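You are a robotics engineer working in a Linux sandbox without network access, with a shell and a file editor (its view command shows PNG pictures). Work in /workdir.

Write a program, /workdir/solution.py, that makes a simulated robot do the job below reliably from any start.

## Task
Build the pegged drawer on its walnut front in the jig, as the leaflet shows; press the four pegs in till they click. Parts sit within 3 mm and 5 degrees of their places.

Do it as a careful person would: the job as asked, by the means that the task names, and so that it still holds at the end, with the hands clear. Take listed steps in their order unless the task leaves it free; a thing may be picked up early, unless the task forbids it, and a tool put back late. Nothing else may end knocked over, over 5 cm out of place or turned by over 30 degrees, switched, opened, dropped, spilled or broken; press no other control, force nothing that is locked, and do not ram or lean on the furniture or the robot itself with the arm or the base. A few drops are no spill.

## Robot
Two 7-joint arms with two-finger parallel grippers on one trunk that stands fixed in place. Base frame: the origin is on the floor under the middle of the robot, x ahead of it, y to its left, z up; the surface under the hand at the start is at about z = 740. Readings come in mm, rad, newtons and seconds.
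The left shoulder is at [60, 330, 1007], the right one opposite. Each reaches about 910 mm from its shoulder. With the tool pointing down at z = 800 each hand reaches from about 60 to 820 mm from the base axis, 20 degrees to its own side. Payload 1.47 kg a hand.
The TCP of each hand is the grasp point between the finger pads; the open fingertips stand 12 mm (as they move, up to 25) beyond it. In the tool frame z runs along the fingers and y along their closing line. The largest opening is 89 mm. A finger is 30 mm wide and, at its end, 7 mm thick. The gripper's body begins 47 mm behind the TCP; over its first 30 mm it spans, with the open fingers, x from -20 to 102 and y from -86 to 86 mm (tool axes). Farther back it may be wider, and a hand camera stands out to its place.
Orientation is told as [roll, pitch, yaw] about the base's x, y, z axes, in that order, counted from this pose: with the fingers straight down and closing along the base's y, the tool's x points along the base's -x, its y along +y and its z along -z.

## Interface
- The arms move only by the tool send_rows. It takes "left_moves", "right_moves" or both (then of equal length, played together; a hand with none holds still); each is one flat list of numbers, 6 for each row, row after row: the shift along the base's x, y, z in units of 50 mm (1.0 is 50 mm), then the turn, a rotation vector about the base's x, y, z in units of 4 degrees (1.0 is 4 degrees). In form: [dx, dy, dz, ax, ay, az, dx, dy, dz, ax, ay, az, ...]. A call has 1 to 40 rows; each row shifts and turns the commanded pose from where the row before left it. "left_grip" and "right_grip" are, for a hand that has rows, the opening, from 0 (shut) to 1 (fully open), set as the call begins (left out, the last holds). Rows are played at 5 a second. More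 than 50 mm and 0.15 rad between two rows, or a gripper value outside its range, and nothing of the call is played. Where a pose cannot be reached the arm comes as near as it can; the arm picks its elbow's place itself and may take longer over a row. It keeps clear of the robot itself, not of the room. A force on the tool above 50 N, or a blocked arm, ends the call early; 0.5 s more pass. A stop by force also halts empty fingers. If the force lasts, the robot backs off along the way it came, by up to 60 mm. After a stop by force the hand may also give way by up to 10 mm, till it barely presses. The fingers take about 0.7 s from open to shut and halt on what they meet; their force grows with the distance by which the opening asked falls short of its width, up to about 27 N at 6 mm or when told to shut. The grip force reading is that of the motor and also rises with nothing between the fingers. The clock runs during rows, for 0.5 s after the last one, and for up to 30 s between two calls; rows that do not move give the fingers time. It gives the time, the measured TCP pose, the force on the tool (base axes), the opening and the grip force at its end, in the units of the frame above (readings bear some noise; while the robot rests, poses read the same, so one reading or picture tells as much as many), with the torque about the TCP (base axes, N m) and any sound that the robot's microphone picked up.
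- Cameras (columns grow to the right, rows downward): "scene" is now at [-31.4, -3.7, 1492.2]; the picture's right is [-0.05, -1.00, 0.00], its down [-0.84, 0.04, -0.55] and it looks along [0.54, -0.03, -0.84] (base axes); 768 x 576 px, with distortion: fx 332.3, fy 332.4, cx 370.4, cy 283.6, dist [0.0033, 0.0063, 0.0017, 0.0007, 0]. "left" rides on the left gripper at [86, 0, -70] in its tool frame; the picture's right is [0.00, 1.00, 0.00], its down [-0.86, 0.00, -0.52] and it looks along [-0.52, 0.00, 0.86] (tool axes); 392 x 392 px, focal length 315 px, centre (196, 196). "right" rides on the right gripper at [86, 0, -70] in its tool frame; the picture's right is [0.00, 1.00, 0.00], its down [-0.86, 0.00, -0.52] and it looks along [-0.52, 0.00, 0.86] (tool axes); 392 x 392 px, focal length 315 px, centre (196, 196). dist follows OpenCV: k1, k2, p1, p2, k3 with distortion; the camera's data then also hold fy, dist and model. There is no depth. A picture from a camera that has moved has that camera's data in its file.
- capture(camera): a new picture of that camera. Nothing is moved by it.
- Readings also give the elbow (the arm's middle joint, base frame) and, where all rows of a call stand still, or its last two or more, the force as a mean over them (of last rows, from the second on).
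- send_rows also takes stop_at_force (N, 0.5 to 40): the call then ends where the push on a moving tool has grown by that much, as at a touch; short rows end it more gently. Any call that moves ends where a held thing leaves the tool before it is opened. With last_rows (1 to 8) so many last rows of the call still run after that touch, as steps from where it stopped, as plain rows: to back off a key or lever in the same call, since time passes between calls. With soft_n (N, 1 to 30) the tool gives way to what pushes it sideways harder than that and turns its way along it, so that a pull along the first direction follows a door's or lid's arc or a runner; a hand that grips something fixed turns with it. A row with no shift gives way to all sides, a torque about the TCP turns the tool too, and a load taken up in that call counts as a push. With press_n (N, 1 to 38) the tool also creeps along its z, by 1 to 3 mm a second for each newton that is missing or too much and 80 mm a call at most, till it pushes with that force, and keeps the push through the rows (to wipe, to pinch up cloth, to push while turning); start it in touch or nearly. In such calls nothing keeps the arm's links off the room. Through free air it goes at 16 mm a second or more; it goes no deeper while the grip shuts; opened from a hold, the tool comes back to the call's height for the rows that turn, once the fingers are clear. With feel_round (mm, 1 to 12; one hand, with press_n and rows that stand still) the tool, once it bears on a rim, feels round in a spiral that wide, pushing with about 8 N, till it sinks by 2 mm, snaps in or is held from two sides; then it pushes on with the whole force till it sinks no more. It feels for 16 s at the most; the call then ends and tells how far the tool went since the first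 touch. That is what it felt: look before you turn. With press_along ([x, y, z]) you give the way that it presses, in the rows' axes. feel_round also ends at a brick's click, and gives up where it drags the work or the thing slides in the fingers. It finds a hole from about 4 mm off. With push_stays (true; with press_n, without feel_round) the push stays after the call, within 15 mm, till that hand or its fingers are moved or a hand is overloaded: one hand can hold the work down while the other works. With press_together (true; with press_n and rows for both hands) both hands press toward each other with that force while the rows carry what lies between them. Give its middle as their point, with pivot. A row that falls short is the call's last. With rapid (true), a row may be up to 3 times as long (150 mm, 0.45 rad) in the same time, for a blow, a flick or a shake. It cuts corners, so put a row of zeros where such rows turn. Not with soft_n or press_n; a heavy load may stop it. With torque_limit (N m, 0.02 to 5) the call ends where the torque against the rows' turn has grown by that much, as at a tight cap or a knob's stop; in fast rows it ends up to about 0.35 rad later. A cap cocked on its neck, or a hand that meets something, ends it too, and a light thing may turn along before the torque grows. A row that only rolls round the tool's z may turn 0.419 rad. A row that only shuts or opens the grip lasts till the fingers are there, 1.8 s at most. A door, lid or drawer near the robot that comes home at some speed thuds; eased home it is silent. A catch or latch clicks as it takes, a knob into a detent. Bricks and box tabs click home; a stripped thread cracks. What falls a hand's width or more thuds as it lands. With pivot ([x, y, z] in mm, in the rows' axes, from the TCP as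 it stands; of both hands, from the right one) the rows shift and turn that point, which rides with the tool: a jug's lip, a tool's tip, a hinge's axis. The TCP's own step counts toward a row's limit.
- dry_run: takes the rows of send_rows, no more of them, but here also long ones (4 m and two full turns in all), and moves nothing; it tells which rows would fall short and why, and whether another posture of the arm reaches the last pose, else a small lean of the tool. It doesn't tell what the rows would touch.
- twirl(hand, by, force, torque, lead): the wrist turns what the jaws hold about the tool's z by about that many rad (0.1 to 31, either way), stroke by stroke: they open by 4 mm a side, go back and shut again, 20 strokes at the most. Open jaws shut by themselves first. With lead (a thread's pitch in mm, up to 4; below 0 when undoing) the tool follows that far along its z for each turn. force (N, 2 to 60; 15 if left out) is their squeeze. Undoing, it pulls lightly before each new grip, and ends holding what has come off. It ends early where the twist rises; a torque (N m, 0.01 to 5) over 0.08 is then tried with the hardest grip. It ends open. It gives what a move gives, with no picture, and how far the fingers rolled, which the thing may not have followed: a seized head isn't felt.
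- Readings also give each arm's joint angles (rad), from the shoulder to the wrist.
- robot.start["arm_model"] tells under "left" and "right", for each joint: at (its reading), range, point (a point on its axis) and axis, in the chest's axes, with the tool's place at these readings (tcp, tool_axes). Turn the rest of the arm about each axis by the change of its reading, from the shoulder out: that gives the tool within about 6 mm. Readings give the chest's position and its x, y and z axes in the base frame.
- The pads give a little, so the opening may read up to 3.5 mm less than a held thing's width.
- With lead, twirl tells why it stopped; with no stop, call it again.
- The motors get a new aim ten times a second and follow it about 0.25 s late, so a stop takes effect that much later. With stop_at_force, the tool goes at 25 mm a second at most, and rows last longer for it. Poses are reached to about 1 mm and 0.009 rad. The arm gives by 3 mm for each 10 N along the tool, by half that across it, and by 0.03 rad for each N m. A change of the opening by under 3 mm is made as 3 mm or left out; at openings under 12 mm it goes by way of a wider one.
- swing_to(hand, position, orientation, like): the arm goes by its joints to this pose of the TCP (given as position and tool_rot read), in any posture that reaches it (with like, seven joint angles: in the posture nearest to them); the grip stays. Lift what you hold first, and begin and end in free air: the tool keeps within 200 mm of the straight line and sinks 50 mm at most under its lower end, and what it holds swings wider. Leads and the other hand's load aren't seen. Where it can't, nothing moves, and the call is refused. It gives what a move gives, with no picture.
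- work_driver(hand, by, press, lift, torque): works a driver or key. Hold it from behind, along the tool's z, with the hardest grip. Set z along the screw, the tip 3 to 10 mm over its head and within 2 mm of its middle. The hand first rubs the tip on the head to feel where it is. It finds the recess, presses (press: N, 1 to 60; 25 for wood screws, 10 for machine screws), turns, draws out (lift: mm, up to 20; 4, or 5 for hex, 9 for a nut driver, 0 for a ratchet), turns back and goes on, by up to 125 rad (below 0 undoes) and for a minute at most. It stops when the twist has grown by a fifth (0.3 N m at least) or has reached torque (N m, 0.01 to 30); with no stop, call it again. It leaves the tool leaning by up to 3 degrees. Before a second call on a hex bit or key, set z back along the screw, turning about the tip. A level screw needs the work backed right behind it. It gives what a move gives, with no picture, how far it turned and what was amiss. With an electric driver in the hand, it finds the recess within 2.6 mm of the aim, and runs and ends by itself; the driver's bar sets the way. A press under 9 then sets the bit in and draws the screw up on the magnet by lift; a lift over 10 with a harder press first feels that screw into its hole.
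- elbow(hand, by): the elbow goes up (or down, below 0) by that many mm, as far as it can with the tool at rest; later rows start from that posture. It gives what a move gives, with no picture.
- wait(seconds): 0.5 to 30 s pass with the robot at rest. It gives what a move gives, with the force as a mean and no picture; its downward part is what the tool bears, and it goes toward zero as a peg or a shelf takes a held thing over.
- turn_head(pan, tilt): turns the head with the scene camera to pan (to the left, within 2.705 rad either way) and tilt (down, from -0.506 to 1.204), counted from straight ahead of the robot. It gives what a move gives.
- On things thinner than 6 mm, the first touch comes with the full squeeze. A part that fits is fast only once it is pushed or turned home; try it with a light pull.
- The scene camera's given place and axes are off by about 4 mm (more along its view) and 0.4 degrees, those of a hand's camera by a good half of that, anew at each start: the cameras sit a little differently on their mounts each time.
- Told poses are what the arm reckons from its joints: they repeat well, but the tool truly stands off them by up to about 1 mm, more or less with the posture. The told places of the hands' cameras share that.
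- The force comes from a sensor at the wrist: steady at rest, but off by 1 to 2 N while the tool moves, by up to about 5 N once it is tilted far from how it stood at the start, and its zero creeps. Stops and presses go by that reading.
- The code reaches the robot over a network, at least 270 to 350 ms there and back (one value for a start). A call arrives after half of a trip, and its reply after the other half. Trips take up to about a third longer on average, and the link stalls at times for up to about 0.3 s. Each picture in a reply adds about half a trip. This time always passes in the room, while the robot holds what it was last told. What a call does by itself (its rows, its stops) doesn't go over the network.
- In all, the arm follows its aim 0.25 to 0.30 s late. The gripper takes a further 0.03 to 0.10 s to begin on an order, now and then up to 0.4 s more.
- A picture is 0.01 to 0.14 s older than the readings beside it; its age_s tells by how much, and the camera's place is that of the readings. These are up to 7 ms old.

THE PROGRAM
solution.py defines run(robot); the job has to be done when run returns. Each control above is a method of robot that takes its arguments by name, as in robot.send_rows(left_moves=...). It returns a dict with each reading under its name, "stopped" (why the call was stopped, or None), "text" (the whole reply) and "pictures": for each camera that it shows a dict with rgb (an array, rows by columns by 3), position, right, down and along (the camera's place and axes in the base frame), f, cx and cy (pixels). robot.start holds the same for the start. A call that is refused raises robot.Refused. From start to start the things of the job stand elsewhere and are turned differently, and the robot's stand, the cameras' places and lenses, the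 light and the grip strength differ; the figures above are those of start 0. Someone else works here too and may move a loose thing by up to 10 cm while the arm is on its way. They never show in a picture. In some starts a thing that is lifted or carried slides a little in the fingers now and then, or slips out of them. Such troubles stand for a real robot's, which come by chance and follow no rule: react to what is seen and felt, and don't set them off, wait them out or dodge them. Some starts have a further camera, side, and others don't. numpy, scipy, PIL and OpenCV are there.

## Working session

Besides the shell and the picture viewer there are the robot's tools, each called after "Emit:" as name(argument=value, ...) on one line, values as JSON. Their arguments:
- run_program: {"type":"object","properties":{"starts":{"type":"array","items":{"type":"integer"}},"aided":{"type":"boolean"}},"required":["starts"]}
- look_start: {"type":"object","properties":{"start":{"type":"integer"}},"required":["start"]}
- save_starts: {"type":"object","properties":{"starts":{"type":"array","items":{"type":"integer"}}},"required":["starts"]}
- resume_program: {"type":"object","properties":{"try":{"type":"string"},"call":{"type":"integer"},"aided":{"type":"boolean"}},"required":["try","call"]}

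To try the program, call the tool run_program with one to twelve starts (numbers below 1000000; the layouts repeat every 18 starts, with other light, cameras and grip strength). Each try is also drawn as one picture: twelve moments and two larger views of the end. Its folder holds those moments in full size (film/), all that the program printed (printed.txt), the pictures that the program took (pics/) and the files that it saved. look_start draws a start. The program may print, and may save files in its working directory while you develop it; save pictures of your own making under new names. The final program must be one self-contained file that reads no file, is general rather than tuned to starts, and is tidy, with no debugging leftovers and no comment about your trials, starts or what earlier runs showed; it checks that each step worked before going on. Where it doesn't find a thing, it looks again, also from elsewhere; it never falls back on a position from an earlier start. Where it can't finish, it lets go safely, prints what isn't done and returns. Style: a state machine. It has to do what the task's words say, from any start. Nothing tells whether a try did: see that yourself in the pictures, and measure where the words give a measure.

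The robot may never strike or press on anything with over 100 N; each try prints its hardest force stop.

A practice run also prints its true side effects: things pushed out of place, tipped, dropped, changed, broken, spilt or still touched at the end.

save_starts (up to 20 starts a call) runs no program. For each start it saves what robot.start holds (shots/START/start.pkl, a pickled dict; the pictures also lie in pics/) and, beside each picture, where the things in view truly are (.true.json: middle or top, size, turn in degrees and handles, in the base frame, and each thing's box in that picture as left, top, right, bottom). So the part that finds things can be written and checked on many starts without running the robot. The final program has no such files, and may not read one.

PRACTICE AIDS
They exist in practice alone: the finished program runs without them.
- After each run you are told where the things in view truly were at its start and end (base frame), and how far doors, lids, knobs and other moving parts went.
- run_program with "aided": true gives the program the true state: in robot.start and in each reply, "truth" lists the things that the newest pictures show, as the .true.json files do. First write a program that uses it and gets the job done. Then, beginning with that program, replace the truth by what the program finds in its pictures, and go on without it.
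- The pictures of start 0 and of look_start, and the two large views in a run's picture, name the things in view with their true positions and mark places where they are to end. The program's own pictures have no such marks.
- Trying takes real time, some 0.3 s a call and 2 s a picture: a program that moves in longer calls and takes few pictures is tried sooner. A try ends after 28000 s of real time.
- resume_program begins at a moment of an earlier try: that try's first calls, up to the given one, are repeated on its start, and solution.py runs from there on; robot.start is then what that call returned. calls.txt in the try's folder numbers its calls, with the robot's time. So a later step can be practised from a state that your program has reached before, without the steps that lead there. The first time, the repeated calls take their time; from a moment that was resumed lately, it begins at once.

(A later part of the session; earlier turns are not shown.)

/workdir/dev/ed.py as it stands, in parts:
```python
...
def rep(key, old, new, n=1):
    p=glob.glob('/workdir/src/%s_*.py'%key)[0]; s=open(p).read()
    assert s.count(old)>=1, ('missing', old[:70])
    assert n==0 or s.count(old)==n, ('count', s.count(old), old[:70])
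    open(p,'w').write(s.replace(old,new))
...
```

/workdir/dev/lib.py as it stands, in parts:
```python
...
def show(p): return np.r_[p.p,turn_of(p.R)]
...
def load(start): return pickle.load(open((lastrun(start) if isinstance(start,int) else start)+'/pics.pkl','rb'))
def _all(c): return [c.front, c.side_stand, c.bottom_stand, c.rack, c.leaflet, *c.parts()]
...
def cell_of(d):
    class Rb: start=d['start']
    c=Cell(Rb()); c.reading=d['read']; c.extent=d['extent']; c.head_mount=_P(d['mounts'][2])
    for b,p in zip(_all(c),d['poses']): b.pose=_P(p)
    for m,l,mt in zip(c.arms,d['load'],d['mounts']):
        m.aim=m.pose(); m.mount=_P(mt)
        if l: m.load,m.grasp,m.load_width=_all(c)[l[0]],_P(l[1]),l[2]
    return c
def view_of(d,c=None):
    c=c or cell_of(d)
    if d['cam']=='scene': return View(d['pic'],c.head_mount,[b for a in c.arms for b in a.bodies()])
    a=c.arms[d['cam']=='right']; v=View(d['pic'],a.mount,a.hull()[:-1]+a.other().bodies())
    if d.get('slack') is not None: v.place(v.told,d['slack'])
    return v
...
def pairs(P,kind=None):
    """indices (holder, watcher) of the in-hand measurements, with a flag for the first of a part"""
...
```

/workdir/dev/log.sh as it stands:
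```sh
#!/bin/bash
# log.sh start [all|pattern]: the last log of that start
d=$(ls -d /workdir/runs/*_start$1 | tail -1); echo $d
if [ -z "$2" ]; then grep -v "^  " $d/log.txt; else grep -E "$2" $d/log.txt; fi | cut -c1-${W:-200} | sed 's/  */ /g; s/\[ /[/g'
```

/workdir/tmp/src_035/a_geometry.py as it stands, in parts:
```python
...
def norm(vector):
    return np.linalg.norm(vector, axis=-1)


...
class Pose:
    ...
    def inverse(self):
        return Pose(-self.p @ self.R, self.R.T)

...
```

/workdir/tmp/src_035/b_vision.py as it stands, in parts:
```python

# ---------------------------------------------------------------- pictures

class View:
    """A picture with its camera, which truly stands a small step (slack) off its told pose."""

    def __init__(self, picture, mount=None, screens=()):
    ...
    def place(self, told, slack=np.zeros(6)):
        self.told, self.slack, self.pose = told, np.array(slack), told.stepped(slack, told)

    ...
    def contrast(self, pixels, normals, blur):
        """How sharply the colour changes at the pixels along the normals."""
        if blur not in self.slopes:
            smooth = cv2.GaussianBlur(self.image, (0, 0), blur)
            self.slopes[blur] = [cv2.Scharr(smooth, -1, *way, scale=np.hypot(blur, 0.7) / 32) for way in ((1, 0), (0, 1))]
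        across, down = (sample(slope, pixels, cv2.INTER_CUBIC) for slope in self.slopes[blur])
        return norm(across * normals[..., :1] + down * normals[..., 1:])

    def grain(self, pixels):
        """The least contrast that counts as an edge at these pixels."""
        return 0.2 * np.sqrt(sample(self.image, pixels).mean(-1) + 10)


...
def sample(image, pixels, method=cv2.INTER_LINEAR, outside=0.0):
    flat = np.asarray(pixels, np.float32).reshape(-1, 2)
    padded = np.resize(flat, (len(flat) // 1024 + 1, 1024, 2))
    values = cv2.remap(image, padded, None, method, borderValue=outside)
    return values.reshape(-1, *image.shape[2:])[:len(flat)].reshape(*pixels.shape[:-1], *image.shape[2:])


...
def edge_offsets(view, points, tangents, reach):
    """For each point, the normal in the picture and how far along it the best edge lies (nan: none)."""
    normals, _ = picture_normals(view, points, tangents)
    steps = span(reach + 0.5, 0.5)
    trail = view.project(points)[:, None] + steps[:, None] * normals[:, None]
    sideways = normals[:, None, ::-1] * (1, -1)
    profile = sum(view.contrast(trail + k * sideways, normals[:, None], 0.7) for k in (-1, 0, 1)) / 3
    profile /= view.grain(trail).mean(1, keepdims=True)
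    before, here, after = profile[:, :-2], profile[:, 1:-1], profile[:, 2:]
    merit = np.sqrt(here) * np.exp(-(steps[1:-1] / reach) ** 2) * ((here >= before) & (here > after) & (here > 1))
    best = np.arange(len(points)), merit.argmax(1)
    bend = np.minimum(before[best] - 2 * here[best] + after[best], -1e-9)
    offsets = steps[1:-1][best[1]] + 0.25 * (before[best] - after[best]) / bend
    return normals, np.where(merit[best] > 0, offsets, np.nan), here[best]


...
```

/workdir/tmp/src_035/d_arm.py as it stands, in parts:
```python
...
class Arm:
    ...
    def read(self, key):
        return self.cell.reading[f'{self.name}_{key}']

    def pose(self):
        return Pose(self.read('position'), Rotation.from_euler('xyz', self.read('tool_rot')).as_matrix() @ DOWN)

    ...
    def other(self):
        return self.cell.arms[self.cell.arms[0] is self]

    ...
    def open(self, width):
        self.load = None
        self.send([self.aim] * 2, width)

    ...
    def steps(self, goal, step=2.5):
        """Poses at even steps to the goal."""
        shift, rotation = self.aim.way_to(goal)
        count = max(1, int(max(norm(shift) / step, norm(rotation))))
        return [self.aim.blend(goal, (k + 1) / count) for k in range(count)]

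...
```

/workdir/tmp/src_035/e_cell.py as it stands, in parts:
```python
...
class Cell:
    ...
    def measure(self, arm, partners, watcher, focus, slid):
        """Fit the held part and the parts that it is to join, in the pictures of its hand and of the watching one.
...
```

```bash
cd /workdir && cat src/c_finding.py; cat tmp/t_w.py; cat tmp/t_meas.py; cat dev/lib.py
```

```text
# ---------------------------------------------------------------- finding things by colour

# log(red / green) and log(blue / green), each less that of the table's green mat
COLOURS = {'mat': (0, 0), 'grey': (0.2, 0.13), 'maple': (0.32, -0.11), 'walnut': (0.55, -0.11), 'red': (1.2, 0)}
UNSEEN = 0.5


def colour_maps(view):
    """For each colour, how well each pixel matches it, from 0 to 1."""
    if view.colours is None:
        red, green, blue = np.log(cv2.GaussianBlur(view.image, (0, 0), 0.7) + 4).transpose(2, 0, 1)
        tones = np.stack([red - green, blue - green, green], -1)
        lit = tones[(green > 3.9) & (green < 5.4)]
        greenness = -np.maximum(lit[:, 0], lit[:, 1]) - lit[:, :2].mean(1)
        mat = np.median(lit[greenness > 0.75 * np.percentile(greenness, 96)], axis=0)
        tones -= mat
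        misses = {name: norm(tones[..., :2] - colour) for name, colour in COLOURS.items()}
        darkness = np.clip(-tones[..., 2] / 0.6, 0, 1) * (tones[..., 1] > -0.1)
        misses['maple'] += 0.12 * darkness
        weights = {name: np.exp(-miss / 0.03) for name, miss in misses.items()}
        bright = np.clip((tones[..., 2] + 2.3) / 0.6, 0, 1)
        weights['walnut'] *= ~grown((misses['red'] < 0.4) & (red > 4.2), 4)
        total = sum(weights.values()) + np.exp(-0.25 / 0.03)
        weights['peg'] = weights['walnut'] + 0.8 * weights['maple'] + 0.6 * weights['grey']     # from afar a peg's colour blurs
        view.colours = {name: np.float32(bright * weight / total) for name, weight in weights.items()}
        overexposed = red > np.log(250)
        view.colours['grey'][overexposed] = 1
        view.colours['maple'][overexposed] = np.where(blue[overexposed] < np.log(240), 1, UNSEEN)
    return view.colours


def likeness(view, colour):
    """For each pixel, from 1 where it has the colour to -1 where it has another; 0 where that is not clear."""
    maps = colour_maps(view)
    return np.clip(2 * maps[colour] - sum(maps[name] for name in COLOURS), -1, 1)


def patches(view, body, others=()):
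    """Points spread over the faces of the body that the view shows, a little in from its outline."""
    shape = body.shape
    surface, middle = shape.skin(body.size() / 22), (shape.low + shape.high) / 2
    inner = middle + (surface - middle) * (1 - 3.5 / (shape.high - shape.low))
    shown = view.shows(body.pose(surface), [body, *(other for other in others if other is not body)])
    return body.pose(inner[shown & shape.solid(inner)])


def colouring(views, body, others=()):
    """The shares of the body's visible faces that have its colour in the pictures, and that have another one."""
    found = np.concatenate([sample(likeness(view, body.shape.colour), view.project(patches(view, body, others))) for view in views])
    return (np.mean(found > 0.3), np.mean(found < -0.3)) if len(found) else (0.0, 0.0)


def silhouette(view, body):
    """The pixels that the box round a body takes up."""
    mask = np.zeros(view.image.shape[:2], np.uint8)
    points = body.pose(lattice(body.shape.low, body.shape.high, 40))
    points = points[view.pose.local(points)[:, 2] > 15]
    if len(points) > 2:
        cv2.fillConvexPoly(mask, cv2.convexHull(np.int32(view.project(points).round())), 1)
    return mask > 0


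def grown(mask, pixels):
    return cv2.dilate(np.uint8(mask), np.ones((2 * pixels + 1,) * 2)) > 0


def table_extent(view):
    """The least and the greatest x and y of the mat."""
    mat = cv2.morphologyEx(np.uint8(colour_maps(view)['mat'] > 0.9), cv2.MORPH_OPEN, np.ones((5, 5)))
    _, labels, stats, _ = cv2.connectedComponentsWithStats(mat)
    rows, columns = np.nonzero(labels == 1 + stats[1:, cv2.CC_STAT_AREA].argmax())
    return np.percentile(view.land(np.stack([columns, rows], 1), TABLE)[:, :2], (0.05, 99.95), axis=0)


def grid(low, high, step):
    """Places on the table between two corners."""
    return np.stack(np.meshgrid(*(np.arange(a, b, step) for a, b in zip(low[:2], high[:2])), TABLE), -1).reshape(-1, 3)


def spot(view, pieces, yaws, spots, known=(), rim=9.0):
    """The best pose on the table for a thing made of (shape, pose, colour) pieces, and its score from 0 to 1.

    The score tells how well the pieces have their colours, and the table round the first piece has the mat's.
    """
    hidden = grown(np.any([silhouette(view, body) for body in [*known, *view.screens]], axis=0), 1)
    maps = {name: np.where(hidden, np.float32(UNSEEN), image) for name, image in colour_maps(view).items()}
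    samples = []
    for shape, pose, colour in pieces:
        points, middle = shape.skin(norm(shape.high - shape.low) / 14), (shape.low + shape.high) / 2
        samples.append((pose(points), pose(middle + (points - middle) * (1 - 3 / (shape.high - shape.low))), colour))
    surface, core, colour = samples[0]
    low, high = surface.min(0), surface.max(0)
    ring = lattice(low - rim, high + rim, norm(high - low) / 14)
    ring = ring[(ring[:, 2] == low[2] - rim) & ((ring[:, :2] <= low[:2] - rim) | (ring[:, :2] >= high[:2] + rim)).any(1)]
    samples.append((ring * (1, 1, 0), ring * (1, 1, 0), 'mat'))
    probes = [(0, 0, high[2])] + [0.35 * (high - low)[:2].max() * level(way) + high[2] * Z for way in range(0, 360, 15)]
    spots = spots[view.frames(spots, -60)]
    spots = spots[sample(maps[colour] * ~hidden, view.project(spots[:, None] + probes)).max(1, initial=0) > 0.5]
    best = None, 0.0
    tiles = np.round(spots[:, :2] / 150)
    for tile, yaw in itertools.product(np.unique(tiles, axis=0), yaws):
        here = spots[(tiles == tile).all(1)]
        frame = placed(here.mean(0), yaw)
        eye = frame.local(view.pose.p)
        shares = {}
        for surface, inner, colour in samples:
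            seen = np.all([shape.passage(pose.local(surface), pose.local(eye)) < 1 for shape, pose, _ in pieces], axis=0)
            if seen.any():
                points = here[:, None] + inner[seen][::seen.sum() // 60 + 1] @ frame.R.T
                shares.setdefault(colour, []).append(sample(maps[colour], view.project(points), outside=UNSEEN).mean(1))
        scores = np.prod([np.mean(share, axis=0) for share in shares.values()], axis=0) ** (1 / len(shares))
        here, scores = here[scores > max(best[1], 0.4)], scores[scores > max(best[1], 0.4)]
        for body in known if len(here) else ():
            scores *= body.distance(here[:, None] + core @ frame.R.T).min(1) > -6
        if scores.max(initial=0) > best[1]:
            best = placed(here[scores.argmax()], yaw), scores.max()
    return best


SIDE_SLOTS = {way: Pose((0, 35 * way, 6)) for way in (1, -1)}
RACK_SLOTS = [Pose((0, y, 4)) for y in RACK_HOLES]
BOTTOM_SLOT = Pose((0, 0, 95))
LEAFLET_LEAN = Pose(R=turn(30 * Y))
LOOKS = {
    'jig': [(JIG, Pose(), 'maple'), (FRONT, Pose(30 * Z), 'walnut')] + [(bar, Pose(), 'grey') for bar in JIG_BARS],
    'bottom stand': [(BOTTOM_STAND, Pose(), 'grey'), (BOTTOM, BOTTOM_SLOT, 'maple')],
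    'side stand': [(SIDE_STAND, Pose(), 'grey')] + [(SIDES[way], slot, 'maple') for way, slot in SIDE_SLOTS.items()],
    'leaflet': [(LEAFLET, LEAFLET_LEAN, 'grey')],
    'rack': [(RACK, Pose(), 'grey')] + [(PEG, slot, 'peg') for slot in RACK_SLOTS],
}


def crossing(shape, eye, rays):
    """How far from the eye the rays enter and leave the box round a shape."""
    rays = np.where(abs(rays) < 1e-9, 1e-9, rays)
    ends = (shape.low - eye) / rays, (shape.high - eye) / rays
    return np.minimum(*ends).max(-1), np.maximum(*ends).min(-1)


class Strays:
    """The pixels of a view that have a colour which none of the known bodies accounts for."""

    def __init__(self, view, colour, known):
        self.view, self.tint = view, likeness(view, colour)
        rays, bodies, maps = view.ray(np.indices(view.size).T), [*known, *view.screens], colour_maps(view)
        self.depth, owners = np.full(self.tint.shape, 5000, np.float32), np.full(self.tint.shape, -1)
        for k, body in enumerate(bodies):
            area = silhouette(view, body)
            enter, leave = crossing(body.shape, body.pose.local(view.pose.p), rays[area] @ body.pose.R)
            first = (enter < leave) & (enter < self.depth[area])
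            area[area] = first
            self.depth[area], owners[area] = enter[first], k
        stray = (maps[colour] > 0.5) & (owners >= 0)
        for k, body in enumerate(bodies):
            if body.shape.colour in (colour, None):
                stray &= ~grown(owners == k, 4)
            else:
                stray &= (owners != k) | (maps[body.shape.colour] < 0.5)
        note('mask', self, stray)
        self.rays, self.ends = rays[stray], view.pose.p + rays[stray] * self.depth[stray, None]
        self.labels = cv2.connectedComponents(np.uint8(grown(stray, 1)))[1][stray]
        self.areas = np.bincount(self.labels, self.depth[stray] ** 2 / view.focal.prod())

    def blobs(self, shape):
        """The places of the patches that are large enough to be a part of that shape, the largest first."""
        least = 0.1 * np.sort(shape.high - shape.low)[1:].prod()
        return [self.ends[self.labels == k].mean(0) for k in np.argsort(-self.areas) if self.areas[k] > least]

    def toward(self, point, radius):
        """Some rays of the larger patches that pass within the radius of a point."""
        near = norm(np.cross(self.rays, point - self.view.pose.p)) < radius
        areas = self.areas[self.labels] * near
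        rays = self.rays[areas > 0.15 * areas.max(initial=0)]
        return rays[::len(rays) // 100 + 1]


def cover(seen, shape, point, known):
    """The pose of a shape near a point that best covers the stray pixels of several views, and no others."""
    middle, size = (shape.low + shape.high) / 2, norm(shape.high - shape.low)
    core = (shape.skin(size / 10) - middle) * (1 - 2 / (shape.high - shape.low))
    bundles = [strays.toward(point, 0.7 * size + 15) for strays in seen]
    neighbours = [body for body in known if body.distance(point) < size + 20]

    def misfit(places, turns):
        points = places[:, None] + core @ turns.transpose(0, 2, 1)
        gaps = np.min([body.distance(points) for body in neighbours], axis=0)
        cost = 2 * np.mean(gaps < -1.5, axis=1) + 0.02 * gaps.min(1).clip(0) + 0.3 * places[:, 2] / size
        for strays, rays in zip(seen, bundles):
            eye, pixels = strays.view.pose.p, strays.view.project(points)
            shown = norm(points - eye) < sample(strays.depth, pixels) + 3
            if size * strays.view.focal[0] > 30 * norm(point - eye):
                cost += 2 * np.mean(shown * -sample(strays.tint, pixels).clip(None, 0), axis=1)
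            if len(rays):
                enter, leave = crossing(shape, (eye - places)[:, None] @ turns + middle, rays @ turns)
                cost += 1.5 * (1 - np.exp(10 * (leave - enter).clip(None, 0) / size).mean(1))
        return cost

    chance = np.random.default_rng(0)
    places, turns = point + chance.normal(0, size / 4, (3000, 3)), Rotation.random(3000, chance).as_matrix()
    for count, spread in zip(np.geomspace(60, 2, 30).astype(int), np.geomspace(0.3, 0.01, 30)):
        costs = misfit(places, turns).reshape(-1, 12)
        best = (12 * np.arange(len(costs)) + costs.argmin(1))[costs.min(1).argsort()[:count]]
        steps = chance.normal(0, spread, (len(best), 12, 6)) * chance.random((len(best), 12, 6)) * (np.arange(12) > 0)[:, None]
        places = (places[best, None] + steps[..., :3] * size / 2).reshape(-1, 3)
        turns = np.repeat(turns[best], 12, axis=0) @ turn(steps[..., 3:].reshape(-1, 3) * 120)
    return Pose(places[0], turns[0]) @ Pose(-middle)


def rested(part):
    """The part's pose, turned the shortest way so that it lies or stands on the table."""
    R = part.pose.R
    axis = 2 if part.shape is PEG else abs(R[2]).argmax()
    wanted = np.sign(R[2, axis]) * Z
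    if part.shape is PEG and abs(R[2, 2]) < 0.7:
        wanted = raised_direction(heading(R[:, 2]), PEG_SLOPE)
    pose = part.pose.turned(turn_between(R[:, axis], wanted), part.middle())
    return pose + (TABLE - pose(part.shape.skin(4))[:, 2].min()) * Z


def flips(part):
    """The poses in which the part takes up about the same room."""
    axes = part.pose.R.T[:1] if part.shape is PEG else part.pose.R.T
    return [part.pose] + [part.pose.turned(180 * axis, part.middle()) for axis in axes]
exec(open('/workdir/dev/lib.py').read())
rows=[]
for run in sorted(glob.glob('runs/035_*'))+sorted(glob.glob('runs/033_start1*')):
    P=load('/workdir/'+run); res=[]
    for h,w,f in pairs(P,lambda k:k>=9):
        for kind,i in (('own',h),('watch',w)):
            if i is None: continue
            d=P[i]; c=cell_of(d); v=view_of(d,c); peg=[m.load for m in c.arms if m.load][0]
            eye=peg.pose.local(v.pose.p); ac=unit(np.cross(Z,eye)); hs=np.arange(6,22,1.)
            pts=[peg.pose(hs[:,None]*Z+way*4*ac) for way in (1,-1)]
            ok=v.shows(pts[0],c.things([peg]))&v.shows(pts[1],c.things([peg]))
            if ok.sum()<6: continue
            scale=v.focal[0]/v.pose.local(peg.pose(14*Z))[2]; out=[]
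            raw=v.image.copy()
            for g in (1,1.6,2.2):
                v.image=np.float32(255*(raw/255)**g); v.slopes={}; tot=0
                for way,p in zip((1,-1),pts):
                    n,o,_=edge_offsets(v,p[ok],0*p[ok]+peg.pose.R[:,2],2.5)
                    sg=np.sign(((v.project(p[ok]+peg.pose.R@ac*way)-v.project(p[ok]))*n).sum(1)); tot=tot+o*sg
                out.append(np.nanmedian(tot))
            bg=np.mean([sample(raw,v.project(peg.pose(hs[ok,None]*Z+way*6*ac))).mean() for way in (1,-1)]); fg=sample(raw,v.project(peg.pose(hs[ok,None]*Z))).mean()
            res.append([kind=='own',scale,np.log(bg/fg),*out])
    res=np.array(res); rows.append(res); print(run[5:],len(res),'own',np.nanmedian(res[res[:,0]==1,1:],0),'watch',np.nanmedian(res[res[:,0]==0,1:],0))
R=np.vstack(rows)
for lo,hi in ((-1,0.3),(0.3,0.6),(0.6,0.9),(0.9,1.2),(1.2,1.5),(1.5,3)):
    k=(R[:,2]>lo)&(R[:,2]<=hi); print(lo,hi,k.sum(),np.nanmedian(R[k,1:],0),np.nanstd(R[k,3:],0))
"""replay first in-hand measurements, with made-up slides"""
exec(open('/workdir/dev/lib.py').read())
import time
last={}
def note(*a):
    if a[0]=='measure': last['m']=a
    if a[0]=='credible': last['c']=a
def replay(P,i,w,step=None,slipped=True):
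    d=P[i]; c=cell_of(d); a=c.arms[d['cam']=='right']; part=a.load
    vs=[view_of(P[k],c) for k in (i,w) if k is not None]
    for v in vs: v.place(v.told)
    tool=a.pose(); prior=tool@a.grasp
    if step is not None: prior=prior.turned(tool.R[:,1]*step[2],tool(15*Z))+unit(np.cross(tool.R[:,1],Z))*step[0]+Z*step[1]
    part.pose=prior; a.grasp=tool.inverse()@prior
    a.look=lambda:vs[0]; o=a.other(); o.look=lambda:vs[-1]
    k=_all(c).index(part)
    partners=[c.front]+([] if k in(5,6) else [*c.sides.values()])+([c.back] if k>7 else [])
    key=np.zeros(3) if k!=8 else np.array([0,o.way*105.5,-89])
    try: c.measure(a,partners,o if w is not None else None,prior(key),slipped)
    except Trouble: print('TROUBLE')
    return part.pose,last['c'],last['m'],c,vs
if __name__=='__main__':
  kind={'peg':lambda k:k>=9,'side':lambda k:k in(5,6),'back':lambda k:k==7,'bottom':lambda k:k==8}[sys.argv[1]]
  rng=np.random.default_rng(0)
  for s in sys.argv[2:]:
    P=load('/workdir/runs/032_start'+s)
    for i,w,first in pairs(P,kind):
        if not first: continue
        t=time.time(); ref,sh,m,_,_=replay(P,i,w); t=time.time()-t; errs=[]
        for _ in range(3):
            st=np.array([rng.normal(0,1.5)+(_==2)*(sys.argv[1]=='back')*40,rng.uniform(2,8),rng.normal(0,3 if sys.argv[1]=='peg' else 1)])
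            p=replay(P,i,w,st)[0]; errs.append(norm(p.p-ref.p))
        print(s,i,'W' if w else '-','moved',show(m[5]),m[3],'share %.2f col %.2f %.2f'%(sh[2],sh[4],sh[5]),'errs',np.round(errs,1),'%.1fs'%t,flush=True)
import sys,pickle,glob,json,os
exec(''.join(open(f).read() for f in sorted(glob.glob('/workdir/src/[a-z]_*.py'))))
np.set_printoptions(precision=2,suppress=True,linewidth=170)
def tool_of(read,h): return Pose(read[h+'_position'],Rotation.from_euler('xyz',read[h+'_tool_rot']).as_matrix()@np.diag([-1.,1,-1]))
def mkview(d,mount=None):
    scr=[]
    for h in('left','right'):
        bx=gripper_boxes(d['read'][h+'_width'])
        scr+=[Body('g',Block(b),tool_of(d['read'],h)) for b in (bx[:-1] if h==d['cam'] else bx)]
    return View(d['pic'],mount,scr)
def draw(view,bodies,others=(),s=2,crop=None,gamma=0.75,flip=True):
    im=(255*(view.image[:,:,::-1]/255)**gamma).astype(np.uint8)
    im=cv2.resize(im,None,fx=s,fy=s,interpolation=cv2.INTER_CUBIC)
    for b in bodies:
        P,T=outline(view,b,list(bodies)+list(others))
        if not len(P): continue
        n,o,c=edge_offsets(view,P,T,1.5)
        for q,oo in zip(view.project(P),o):
            col=(255,0,0) if np.isnan(oo) else (0,255,0) if abs(oo)<0.5 else (0,0,255)
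            cv2.circle(im,tuple(np.round(((q+0.5)*s-0.5)*16).astype(int)),10,col,-1,cv2.LINE_AA,4)
    if crop is not None:
        c,h=crop; c=(view.project(c)*s).astype(int); im=cv2.getRectSubPix(im,(2*h,2*h),tuple(map(float,c)))
    return im[::-1,::-1].copy() if flip and view.size[0]==392 else im
def tile(ims,cols,out='/workdir/tmp/m.png'):
    H=max(i.shape[0] for i in ims);W=max(i.shape[1] for i in ims)
    ims=[cv2.copyMakeBorder(i,0,H-i.shape[0],0,W-i.shape[1],0) for i in ims]
    while len(ims)%cols: ims.append(ims[0]*0)
    cv2.imwrite(out,np.vstack([np.hstack(ims[i:i+cols]) for i in range(0,len(ims),cols)]))
def show(p): return np.r_[p.p,turn_of(p.R)]
def edge_stats(views,body,others=(),minn=12):
    """mean offset of each straight edge, as mm along the two axes across it (least squares over the views)"""
    acc={}
    for view in views:
        P,T=outline(view,body,others)
        if not len(P): continue
        n,o,c=edge_offsets(view,P,T,2)
        L=body.pose.local(P); Tl=T@body.pose.R
        pull=np.stack([((view.project(P+0.5*a)-view.project(P-0.5*a))*n).sum(1) for a in body.pose.R.T],1)
        for l,t,oo,g in zip(L,Tl,o,pull):
            k=np.argmax(abs(t))
            if abs(t[k])<0.9999 or np.isnan(oo): continue
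            key=('xyz'[k],)+tuple(float(round(l[j],1)) for j in range(3) if j!=k)
            acc.setdefault(key,[]).append((np.delete(g,k),oo))
    for key,v in sorted(acc.items()):
        if len(v)<minn: continue
        A=np.array([a for a,_ in v]);b=np.array([a for _,a in v]); w=np.ones(len(b))
        for _ in range(4):
            x=np.linalg.solve(A.T*w@A+np.eye(2)*0.05*len(b),A.T*w@b); w=1/(1+((b-A@x)/0.4)**2)
        print(key,len(v),x,'rms %.2f'%np.median(abs(b-A@x)))
def note(*a):
    if a[0]=='mask': a[1].mask=a[2]
SH={'front':FRONT,'left side':SIDES[1],'right side':SIDES[-1],'back':BACK,'bottom':BOTTOM,'peg':PEG,'side stand':SIDE_STAND,'bottom stand':BOTTOM_STAND,'rack':RACK,'leaflet':LEAFLET}
def lastrun(start): return sorted(glob.glob('/workdir/runs/*_start%d'%start))[-1]
def load(start): return pickle.load(open((lastrun(start) if isinstance(start,int) else start)+'/pics.pkl','rb'))
def _all(c): return [c.front, c.side_stand, c.bottom_stand, c.rack, c.leaflet, *c.parts()]
def _P(x): return x and Pose(*x)
def cell_of(d):
    class Rb: start=d['start']
    c=Cell(Rb()); c.reading=d['read']; c.extent=d['extent']; c.head_mount=_P(d['mounts'][2])
    for b,p in zip(_all(c),d['poses']): b.pose=_P(p)
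    for m,l,mt in zip(c.arms,d['load'],d['mounts']):
        m.aim=m.pose(); m.mount=_P(mt)
        if l: m.load,m.grasp,m.load_width=_all(c)[l[0]],_P(l[1]),l[2]
    return c
def view_of(d,c=None):
    c=c or cell_of(d)
    if d['cam']=='scene': return View(d['pic'],c.head_mount,[b for a in c.arms for b in a.bodies()])
    a=c.arms[d['cam']=='right']; v=View(d['pic'],a.mount,a.hull()[:-1]+a.other().bodies())
    if d.get('slack') is not None: v.place(v.told,d['slack'])
    return v
def stuck(start,i=-1):
    d=pickle.load(open((lastrun(start) if isinstance(start,int) else start)+'/stuck.pkl','rb'))[i]; c=cell_of(d)
    return c,c.arms[d['arm']=='right'],Pose(*d['goal'])
def why(arm,poses,surface=None):
    q=arm.joints(); obs=arm.obstacles(); surface=arm.surface() if surface is None else surface
    for p in poses:
        q=arm.chain.solve(p,q)
        if q is None: print(p.p,'no ik',arm.chain.spare(p)); return
        ce,ra=arm.chain.links(q)
        print(p.p,q,min((round((b.distance(p(surface))).min(),1),b.name) for b in obs),min((round((b.distance(ce)-ra).min(),1),b.name) for b in obs))
def cmap(v):
    m=colour_maps(v); pal={'mat':(0,120,0),'grey':(200,200,200),'maple':(0,220,255),'walnut':(0,60,190),'red':(255,0,255)}
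    return np.uint8(sum(m[k][...,None]*np.array(c) for k,c in pal.items()).clip(0,255))
def pairs(P,kind=None):
    """indices (holder, watcher) of the in-hand measurements, with a flag for the first of a part"""
    out=[]; last=None
    for i,d in enumerate(P):
        if d['cam']=='scene': continue
        l=d['load'][d['cam']=='right']
        if l and (kind is None or kind(l[0])):
            w=i+1 if i+1<len(P) and P[i+1]['cam']!=d['cam'] and abs(P[i+1]['read']['clock']-d['read']['clock'])<0.01 else None
            out.append((i,w,l[0]!=last)); last=l[0]
    return out
```

```bash
cd /workdir && cat dev/ed.py && cat > tmp/t_lin.py <<'EOF'
"""replay in-hand measurements; dump in-hand poses and shares"""
import sys
SRC=sys.argv[1]
exec(open('/workdir/dev/lib.py').read().replace('/workdir/src/',SRC+'/'))
import time
last={}
def note(*a):
    if a[0]=='measure': last['m']=a
    if a[0]=='credible': last['c']=a
out=[]
for run in sorted(glob.glob('/workdir/runs/035_*')):
    P=load(run); n={}
    for i,w,first in pairs(P):
        d=P[i]; c=cell_of(d); a=c.arms[d['cam']=='right']; part=a.load; k=_all(c).index(part)
        n[k]=n.get(k,0)+1
        if n[k]>2: continue
        vs=[view_of(P[j],c) for j in (i,w) if j is not None]
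        for v in vs: v.place(v.told)
        tool=a.pose(); prior=tool@a.grasp; part.pose=prior
        a.look=lambda:vs[0]; o=a.other(); o.look=lambda:vs[-1]
        partners=[c.front]+([] if k in(5,6) else [*c.sides.values()])+([c.back] if k>7 else [])
        key=np.zeros(3) if k!=8 else np.array([0,o.way*105.5,-89])
        t=time.time()
        try: c.measure(a,partners,o if w is not None else None,prior(key),first)
        except Trouble: print('TROUBLE',run,i)
        g=tool.inverse()@part.pose
        out.append((run[-8:],i,k,first,show(part.pose),last['c'][2:],g.p,g.R,time.time()-t,[show(b.pose) for b in partners]))
pickle.dump(out,open(sys.argv[2],'wb'))
EOF
python3 - <<'EOF'
import sys; sys.path.insert(0,'/workdir/dev'); from ed import *
rep('b','''        """How sharply the colour changes at the pixels along the normals."""
        if blur not in self.slopes:
            smooth = cv2.GaussianBlur(self.image, (0, 0), blur)
''','''        """How sharply the light changes at the pixels along the normals. In light, unlike in pixel values, blur shifts no edge."""
        if blur not in self.slopes:
            smooth = cv2.GaussianBlur(self.image ** GAMMA / GAMMA, (0, 0), blur)
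''')
rep('b','''        return 0.2 * np.sqrt(sample(self.image, pixels).mean(-1) + 10)
''','''        brightness = sample(self.image, pixels).mean(-1) + 5
        return 0.2 * np.sqrt(brightness + 5) * brightness ** (GAMMA - 1)
''')
rep('b','''# ---------------------------------------------------------------- pictures
''','''# ---------------------------------------------------------------- pictures

GAMMA = 2.2     # the light at a pixel is its value to this power

''')
rep('b','''    profile /= view.grain(trail).mean(1, keepdims=True)
    before, here, after = profile[:, :-2], profile[:, 1:-1], profile[:, 2:]
    merit = np.sqrt(here) * np.exp(-(steps[1:-1] / reach) ** 2) * ((here >= before) & (here > after) & (here > 1))
''','''    before, here, after = profile[:, :-2], profile[:, 1:-1], profile[:, 2:]
    sharpness = here / view.grain(trail[:, 1:-1])
    merit = np.sqrt(sharpness) * np.exp(-(steps[1:-1] / reach) ** 2) * ((here >= before) & (here > after) & (sharpness > 1))
''')
rep('b','np.nan), here[best]','np.nan), sharpness[best]')
EOF
(OMP_NUM_THREADS=1 timeout 550 python3 tmp/t_lin.py /workdir/tmp/src_035 tmp/lin_old.pkl > tmp/o1.txt 2>&1 &
OMP_NUM_THREADS=1 timeout 550 python3 tmp/t_lin.py /workdir/src tmp/lin_new.pkl > tmp/o2.txt 2>&1 ; wait); cat tmp/o1.txt tmp/o2.txt
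```

```text
"""from ed import rep: rep(file, old, new)"""
import glob
def rep(key, old, new, n=1):
    p=glob.glob('/workdir/src/%s_*.py'%key)[0]; s=open(p).read()
    assert s.count(old)>=1, ('missing', old[:70])
    assert n==0 or s.count(old)==n, ('count', s.count(old), old[:70])
    open(p,'w').write(s.replace(old,new))
def between(key, a, b, new):
    """replace from the start of a up to (not including) b"""
    p=glob.glob('/workdir/src/%s_*.py'%key)[0]; s=open(p).read()
    assert s.count(a)==1, ('count', s.count(a), a[:70])
    i=s.index(a); j=s.index(b,i+1) if b else len(s)
    open(p,'w').write(s[:i]+new+s[j:])
TROUBLE /workdir/runs/035_start25 26
```

```bash
cd /workdir && cat > tmp/t_lin2.py <<'EOF'
import pickle,numpy as np,sys
from scipy.spatial.transform import Rotation
np.set_printoptions(precision=2,suppress=True,linewidth=170)
A=pickle.load(open(sys.argv[1],'rb'));B=pickle.load(open(sys.argv[2],'rb'))
for name,ks in (('side',(5,6)),('back',(7,)),('bottom',(8,)),('peg',(9,10,11,12))):
    a=[x for x in A if x[2] in ks]; b=[x for x in B if x[2] in ks]
    sa=np.array([x[5][0] for x in a]); sb=np.array([x[5][0] for x in b])
    d=np.array([y[4]-x[4] for x,y in zip(a,b)])
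    print(name,len(a),'share old',np.percentile(sa,(0,10,50)),'new',np.percentile(sb,(0,10,50)),'shift mean',d[:,:3].mean(0),'sd',d[:,:3].std(0),'max',abs(d[:,:3]).max(0))
    if name=='peg':
        for L,n in((a,'old'),(b,'new')):
            # tilt out of the closing plane, and offset of the head along the closing line
            t=np.array([np.degrees(np.arcsin(x[7][1,2])) for x in L]); o=np.array([(x[6]+33*x[7][:,2])[1] for x in L])
            print(n,'tilt sd %.2f max %.2f'%(t.std(),abs(t).max()),'offset sd %.2f max %.2f'%(o.std(),abs(o).max()))
    # consistency between the first and second measurement in hand
    for L,n in((a,'old'),(b,'new')):
        e=np.array([np.r_[y[6]-x[6],np.degrees(Rotation.from_matrix(y[7]@x[7].T).as_rotvec())] for x,y in zip(L,L[1:]) if x[0]==y[0] and x[2]==y[2]])
        print('  ',n,'first->second rms',np.sqrt((e**2).mean(0)),'median',np.median(abs(e),0))
    for x,y,dd in zip(a,b,d):
        if np.linalg.norm(dd[:3])>0.8: print('    ',x[0],x[1],x[2],dd,'%.2f %.2f'%(x[5][0],y[5][0]))
EOF
python3 tmp/t_lin2.py tmp/lin_old.pkl tmp/lin_new.pkl
```

```text
side 48 share old [0.41 0.74 0.89] new [0.46 0.81 0.88] shift mean [-0.78  0.13  0.13] sd [5.03 0.51 0.27] max [35.23  3.24  1.08]
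   old first->second rms [6.61 0.86 0.58 0.22 2.94 0.36] median [0.4  0.39 0.29 0.05 0.12 0.06]
   new first->second rms [0.93 0.61 0.43 0.13 0.38 0.36] median [0.4  0.35 0.32 0.07 0.11 0.08]
     _start12 25 6 [ 0.39 -0.82 -0.25 -0.03 -0.02 -0.16] 0.76 0.91
     _start18 28 5 [ 0.77  0.45  0.68  0.04 -0.13 -1.5 ] 0.71 0.90
     _start25 26 5 [-35.23   3.24   0.71   1.19  16.18   1.18] 0.41 0.49
     _start25 28 5 [ 0.59  0.47 -0.78  0.15  0.22  0.15] 0.48 0.46
     5_start5 27 5 [-1.39  0.98  1.08  0.19 -0.38  2.07] 0.70 0.46
back 24 share old [0.77 0.83 0.91] new [0.77 0.84 0.95] shift mean [-0.    0.03 -0.09] sd [0.09 0.16 0.11] max [0.27 0.5  0.44]
   old first->second rms [0.2  0.23 0.61 0.1  0.07 0.03] median [0.16 0.12 0.54 0.08 0.03 0.01]
   new first->second rms [0.23 0.27 0.61 0.13 0.08 0.04] median [0.2  0.2  0.57 0.1  0.03 0.02]
bottom 22 share old [0.72 0.81 0.88] new [0.74 0.81 0.88] shift mean [-0.15  0.16 -0.08] sd [0.33 0.3  0.21] max [1.37 0.98 0.73]
   old first->second rms [0.57 0.28 0.55 0.11 0.13 0.15] median [0.45 0.26 0.42 0.1  0.14 0.06]
   new first->second rms [0.62 0.54 0.67 0.16 0.15 0.16] median [0.47 0.31 0.43 0.11 0.11 0.05]
     _start20 89 8 [ 0.26 -0.49 -0.73 -0.06 -0.15 -0.07] 0.84 0.89
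     _start26 96 8 [-1.37  0.98  0.26  0.15  0.34  0.11] 0.86 0.88
     5_start9 101 8 [-0.87  0.58 -0.12  0.08  0.22  0.06] 0.72 0.74
peg 90 share old [0.6  0.7  0.82] new [0.62 0.71 0.81] shift mean [ 0.02  0.05 -0.1 ] sd [0.26 0.19 0.37] max [1.31 1.03 1.71]
old tilt sd 0.63 max 1.75 offset sd 0.66 max 1.63
new tilt sd 0.68 max 1.75 offset sd 0.66 max 1.58
   old first->second rms [0.61 0.3  0.57 0.17 0.92 0.06] median [0.24 0.18 0.29 0.09 0.45 0.01]
   new first->second rms [0.68 0.32 0.7  0.22 1.02 0.05] median [0.29 0.17 0.32 0.12 0.5  0.01]
     _start15 48 9 [ 0.12  0.75 -0.53 -0.63 -0.62  0.02] 0.74 0.78
     _start19 50 9 [ 0.88  0.25 -1.05  0.62 -2.94  0.03] 0.82 0.79
     _start22 60 10 [1.08 0.21 1.71 0.   0.54 0.  ] 0.84 0.79
     _start26 48 9 [-0.37  0.22 -1.11  1.11  0.86 -0.01] 0.76 0.71
     5_start5 48 9 [ 1.31 -0.17 -0.73 -0.55 -4.11 -0.01] 0.67 0.77
     5_start6 49 9 [-0.59 -1.03 -1.57 -3.93  2.39 -0.01] 0.83 0.87
     5_start6 61 10 [ 0.31 -0.01  1.6  -0.04  2.09 -0.01] 0.73 0.72
```

```bash
cd /workdir && cat dev/pic.py dev/crop.py; W=170 dev/log.sh 25 | sed -n 1,200p | grep -n "" | sed -n 30,110p
```

```text
"""pic.py start i j k ... [s=scale] [raw] [cols=n]: pictures of the last run with the model as it stood at the next picture or stuck"""
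exec(open('/workdir/dev/lib.py').read())
a=sys.argv[1:]; P=load(int(a[0]) if a[0].isdigit() else '/workdir/runs/'+a[0]); opt=dict(x.split('=') for x in a[1:] if '=' in x); ims=[]
for i in [int(x) for x in a[1:] if x.lstrip('-').isdigit()]:
    d=P[i]; c=cell_of(d); v=view_of(d,c); B=c.things()
    im=draw(v,[] if 'raw' in a else [b for b in B if b.name not in('arm base','prop','rail','jig','leaflet')],B,s=float(opt.get('s',1.5)))
    cv2.putText(im,'%d %s'%(i%len(P),d['cam']),(4,14),0,0.5,(255,255,255)); ims.append(im)
tile(ims,int(opt.get('cols',min(len(ims),2 if len(ims)<5 else 3))))
"""crop.py start body i j k ... [s=4] [h=190] [cols=]: close-ups about a part (index in _all, or 'load'), raw above and with the model below"""
exec(open('/workdir/dev/lib.py').read())
a=sys.argv[1:]; P=load(int(a[0]) if a[0].isdigit() else '/workdir/runs/'+a[0]); opt=dict(x.split('=') for x in a[2:] if '=' in x); top=[]; low=[]
for i in [int(x) for x in a[2:] if x.lstrip('-').isdigit()]:
    d=P[i]; c=cell_of(d); v=view_of(d,c); B=c.things()
    b=[m.load for m in c.arms if m.load][0] if a[1]=='load' else _all(c)[int(a[1])]
    kw=dict(s=float(opt.get('s',4)),crop=(b.middle(),int(opt.get('h',150))),gamma=float(opt.get('g',0.55)))
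    top.append(draw(v,[],B,**kw)); low.append(draw(v,[b],B,**kw))
    cv2.putText(top[-1],'%d %s'%(i%len(P),d['cam']),(4,14),0,0.5,(255,255,255))
tile(top+low,len(top))
30:lies back [284, 384, 349, 330, 283, 261, 182]
31:lies [355.48 -374.97 755.15 0.13 -0.2 -173.33]
32:refit side stand [464.79 279.14 740.01 0. -0. -0.01] 0.86 231
33:refit right side [463.75 243.84 746.09 -0.26 0.11 0.06] 0.95 229
34:credible right side 0.95 229 1.00 0.00
35:plan right side left 1.83 [0. 0. 145.61 180. -0. 0. ]
36:refit right side [465.43 244.09 745.72 -0.14 -0.14 0.1 ] 0.97 236
37:credible right side 0.97 236 1.00 0.00
38:measure right side [434.39 -108.27 801.16 -0.21 0.02 0.17] 2 in hand moved [-0.04 0.26 0.84 0.07 -0.04 0.19]
39:credible right side 0.95 575 1.00 0.00
40:measure right side [434.51 -108.68 773.61 -0.3 0.07 -0.33] 1 in hand moved [0.26 -0.46 -0.05 -0.03 -0.12 -0.03]
41:credible right side 0.91 592 1.00 0.00
42:felt stopped in row 2 (left hand): it sank and bears again, or is held from two sides; the commanded pose is now the measured one
43:measure right side [434.51 -107.97 760.76 0.44 -0.07 -0.34] 1 in hand moved [0.52 -0.28 -0.45 -0.12 -0.31 -0. ]
44:credible right side 0.93 522 1.00 0.00
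45:side [-0.24 0.29 -0.61 0.44 -0.07 -0.28]
46:credible right side 0.94 508 1.00 0.00
47:in place right side [221] [-0.11 0.34 -0.65 -0.03 -0.08 -0.29]
48:refit side stand [464.81 279.15 740.02 0. -0. -0.02] 0.80 239
49:refit left side [462.78 313.42 746.08 -0.03 0.41 0.74] 0.96 320
50:credible left side 0.96 320 0.99 0.00
51:plan left side left 1.44 [0. 0. 145.61 180. -0. 0. ]
52:refit left side [464.53 314.28 745.54 -0.09 0.09 0.2 ] 0.95 238
53:credible left side 0.95 238 1.00 0.00
54:measure left side [413.03 109.15 803.54 0.8 7.61 -0.01] 2 in hand moved [-22.36 0.96 2.45 0.37 7.79 0.46]
55:credible left side 0.44 603 0.85 0.13
56:measure left side [397.05 109.73 806.17 1.1 15.3 -0.51] 3 in hand moved [-38.34 1.42 5.13 0.63 15.47 -0.07]
57:credible left side 0.40 611 0.90 0.10
58:TROUBLE cannot see how the left side sits in the fingers
59:measure left side [417. 108.41 802.27 0.64 6.05 0.15] 2 in hand moved [-18.45 1.98 0.87 0.74 6.17 0.53]
60:credible left side 0.43 614 0.86 0.10
61:measure left side [400.64 107.56 803.79 0.38 15.02 0.34] 3 in hand moved [-34.8 1.02 2.42 0.45 15.14 0.73]
62:credible left side 0.47 623 0.90 0.09
63:TROUBLE the left hand did not reach its place
64:measure left side [430.95 108.91 777.56 1.12 2.17 -0.87] 2 in hand moved [-4.72 2.95 -23.69 1.33 2.1 -1.07]
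65:credible left side 0.68 602 0.95 0.01
66:measure left side [441.39 107.86 773.51 0.65 -1.85 -0.3 ] 1 in hand moved [4.46 1.93 -1.87 0.79 -1.61 -0.4 ]
67:credible left side 0.67 617 0.97 0.00
68:felt None
69:measure left side [435.38 108.04 770.32 0.02 -0.64 0.54] 1 in hand moved [-0.6 0.5 -0.1 0.17 0.08 1.24]
70:credible left side 0.87 637 1.00 0.00
71:side [0.4 1.31 8.95 0.02 -0.64 0.6 ]
72:TROUBLE the left side does not go into its housing
73:refit side stand [464.89 279.08 740.02 0. -0. -0. ] 0.84 256
74:refit left side [463.97 313.25 746.02 0.04 0.29 0.45] 0.96 300
75:credible left side 0.96 300 1.00 0.00
76:plan left side left 3.45 [0. 0. 161.35 127.28 127.28 0. ]
77:refit left side [464.93 313.88 745.42 -0.14 0.2 -0.31] 0.86 271
78:credible left side 0.86 271 1.00 0.00
79:measure left side [434.37 106.84 798.97 -0.14 0.41 0.06] 2 in hand moved [0.07 0.49 -1.34 -0.03 0.41 0.53]
80:credible left side 0.93 734 1.00 0.00
81:measure left side [435.16 106.06 774.03 -0.15 -0.07 -0.44] 1 in hand moved [0.14 -0.79 0.24 -0.12 0.04 -0.1 ]
82:credible left side 0.90 801 1.00 0.00
83:measure left side [434.49 106.99 760.01 0.48 -0. 0.09] 1 in hand moved [-0.62 -0.33 -2.21 0.23 0.02 0.08]
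84:credible left side 0.91 754 1.00 0.00
85:side [-0.48 0.26 -1.36 0.49 -0. 0.15]
86:credible left side 0.88 684 1.00 0.00
87:in place left side [279] [0.07 0.46 -0.89 0.01 0.11 -0.01]
88:plan back right 5.20 [0. 0. 7.2 127.28 127.28 0. ]
89:makes way right
90:refit back [354.66 -372.77 754.67 0.1 0.05 -173.35] 1.00 352
91:refit back [354.67 -372.82 754.46 0.08 0.16 -173.35] 1.00 351
92:credible back 1.00 351 0.96 0.00
93:measure back [425.74 0.3 964.64 -2.66 0.22 -0.48] 2 in hand moved [0.44 1.23 -5.51 -0.65 0.21 0.05]
94:credible back 0.97 581 0.97 0.00
95:measure back [425.13 -0.4 944.33 -2.17 0.17 -0.46] 1 in hand moved [0.3 0.17 0.7 -0.03 -0.1 0.01]
96:credible back 0.97 557 0.98 0.00
97:measure back [425.27 -0.19 936.69 -1.67 -0.26 -0.47] 1 in hand moved [0.24 0.21 0.56 0.1 0.02 -0.01]
98:credible back 0.97 556 0.98 0.00
99:enter back [0.35 -0.16 -2.93] [0.1, -0.6, -1.1]
100:measure back [425.21 -1. 932.1 -0.13 -0.3 -0.42] 1 in hand moved [-0.37 -0.15 -0.91 -0.12 -0.02 0.05]
101:credible back 0.97 555 0.98 0.00
102:second end [-1.28 -1.15 -4.35] [-1.28 -0.49 -4.63] [0.1, -0.5, -0.6]
103:measure back [427.02 -0.74 931.79 -0.26 -0.15 -0.38] 1 in hand moved [0.14 -0.11 0.29 0.04 0.03 -0.07]
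104:credible back 0.98 551 0.98 0.00
105:gap -0.30 0.30
106:credible back 0.97 703 0.90 0.00
107:in place back [346] [0.28 -0.33 -0.23 -0.3 0.05 -0.18]
108:refit rack [330.17 279.53 740. 0. -0. 0. ] 0.94 428
109:plan peg left 4.53 [0. 0. 50.96 90. -155.88 -0. ]
110:refit peg [330.22 261.6 743.98 0.02 0.11 0. ] 0.64 50
```

```bash
cd /workdir && python3 dev/pic.py 25 26 27 28 29 s=1.4 cols=2
```

```text
(no output)
```

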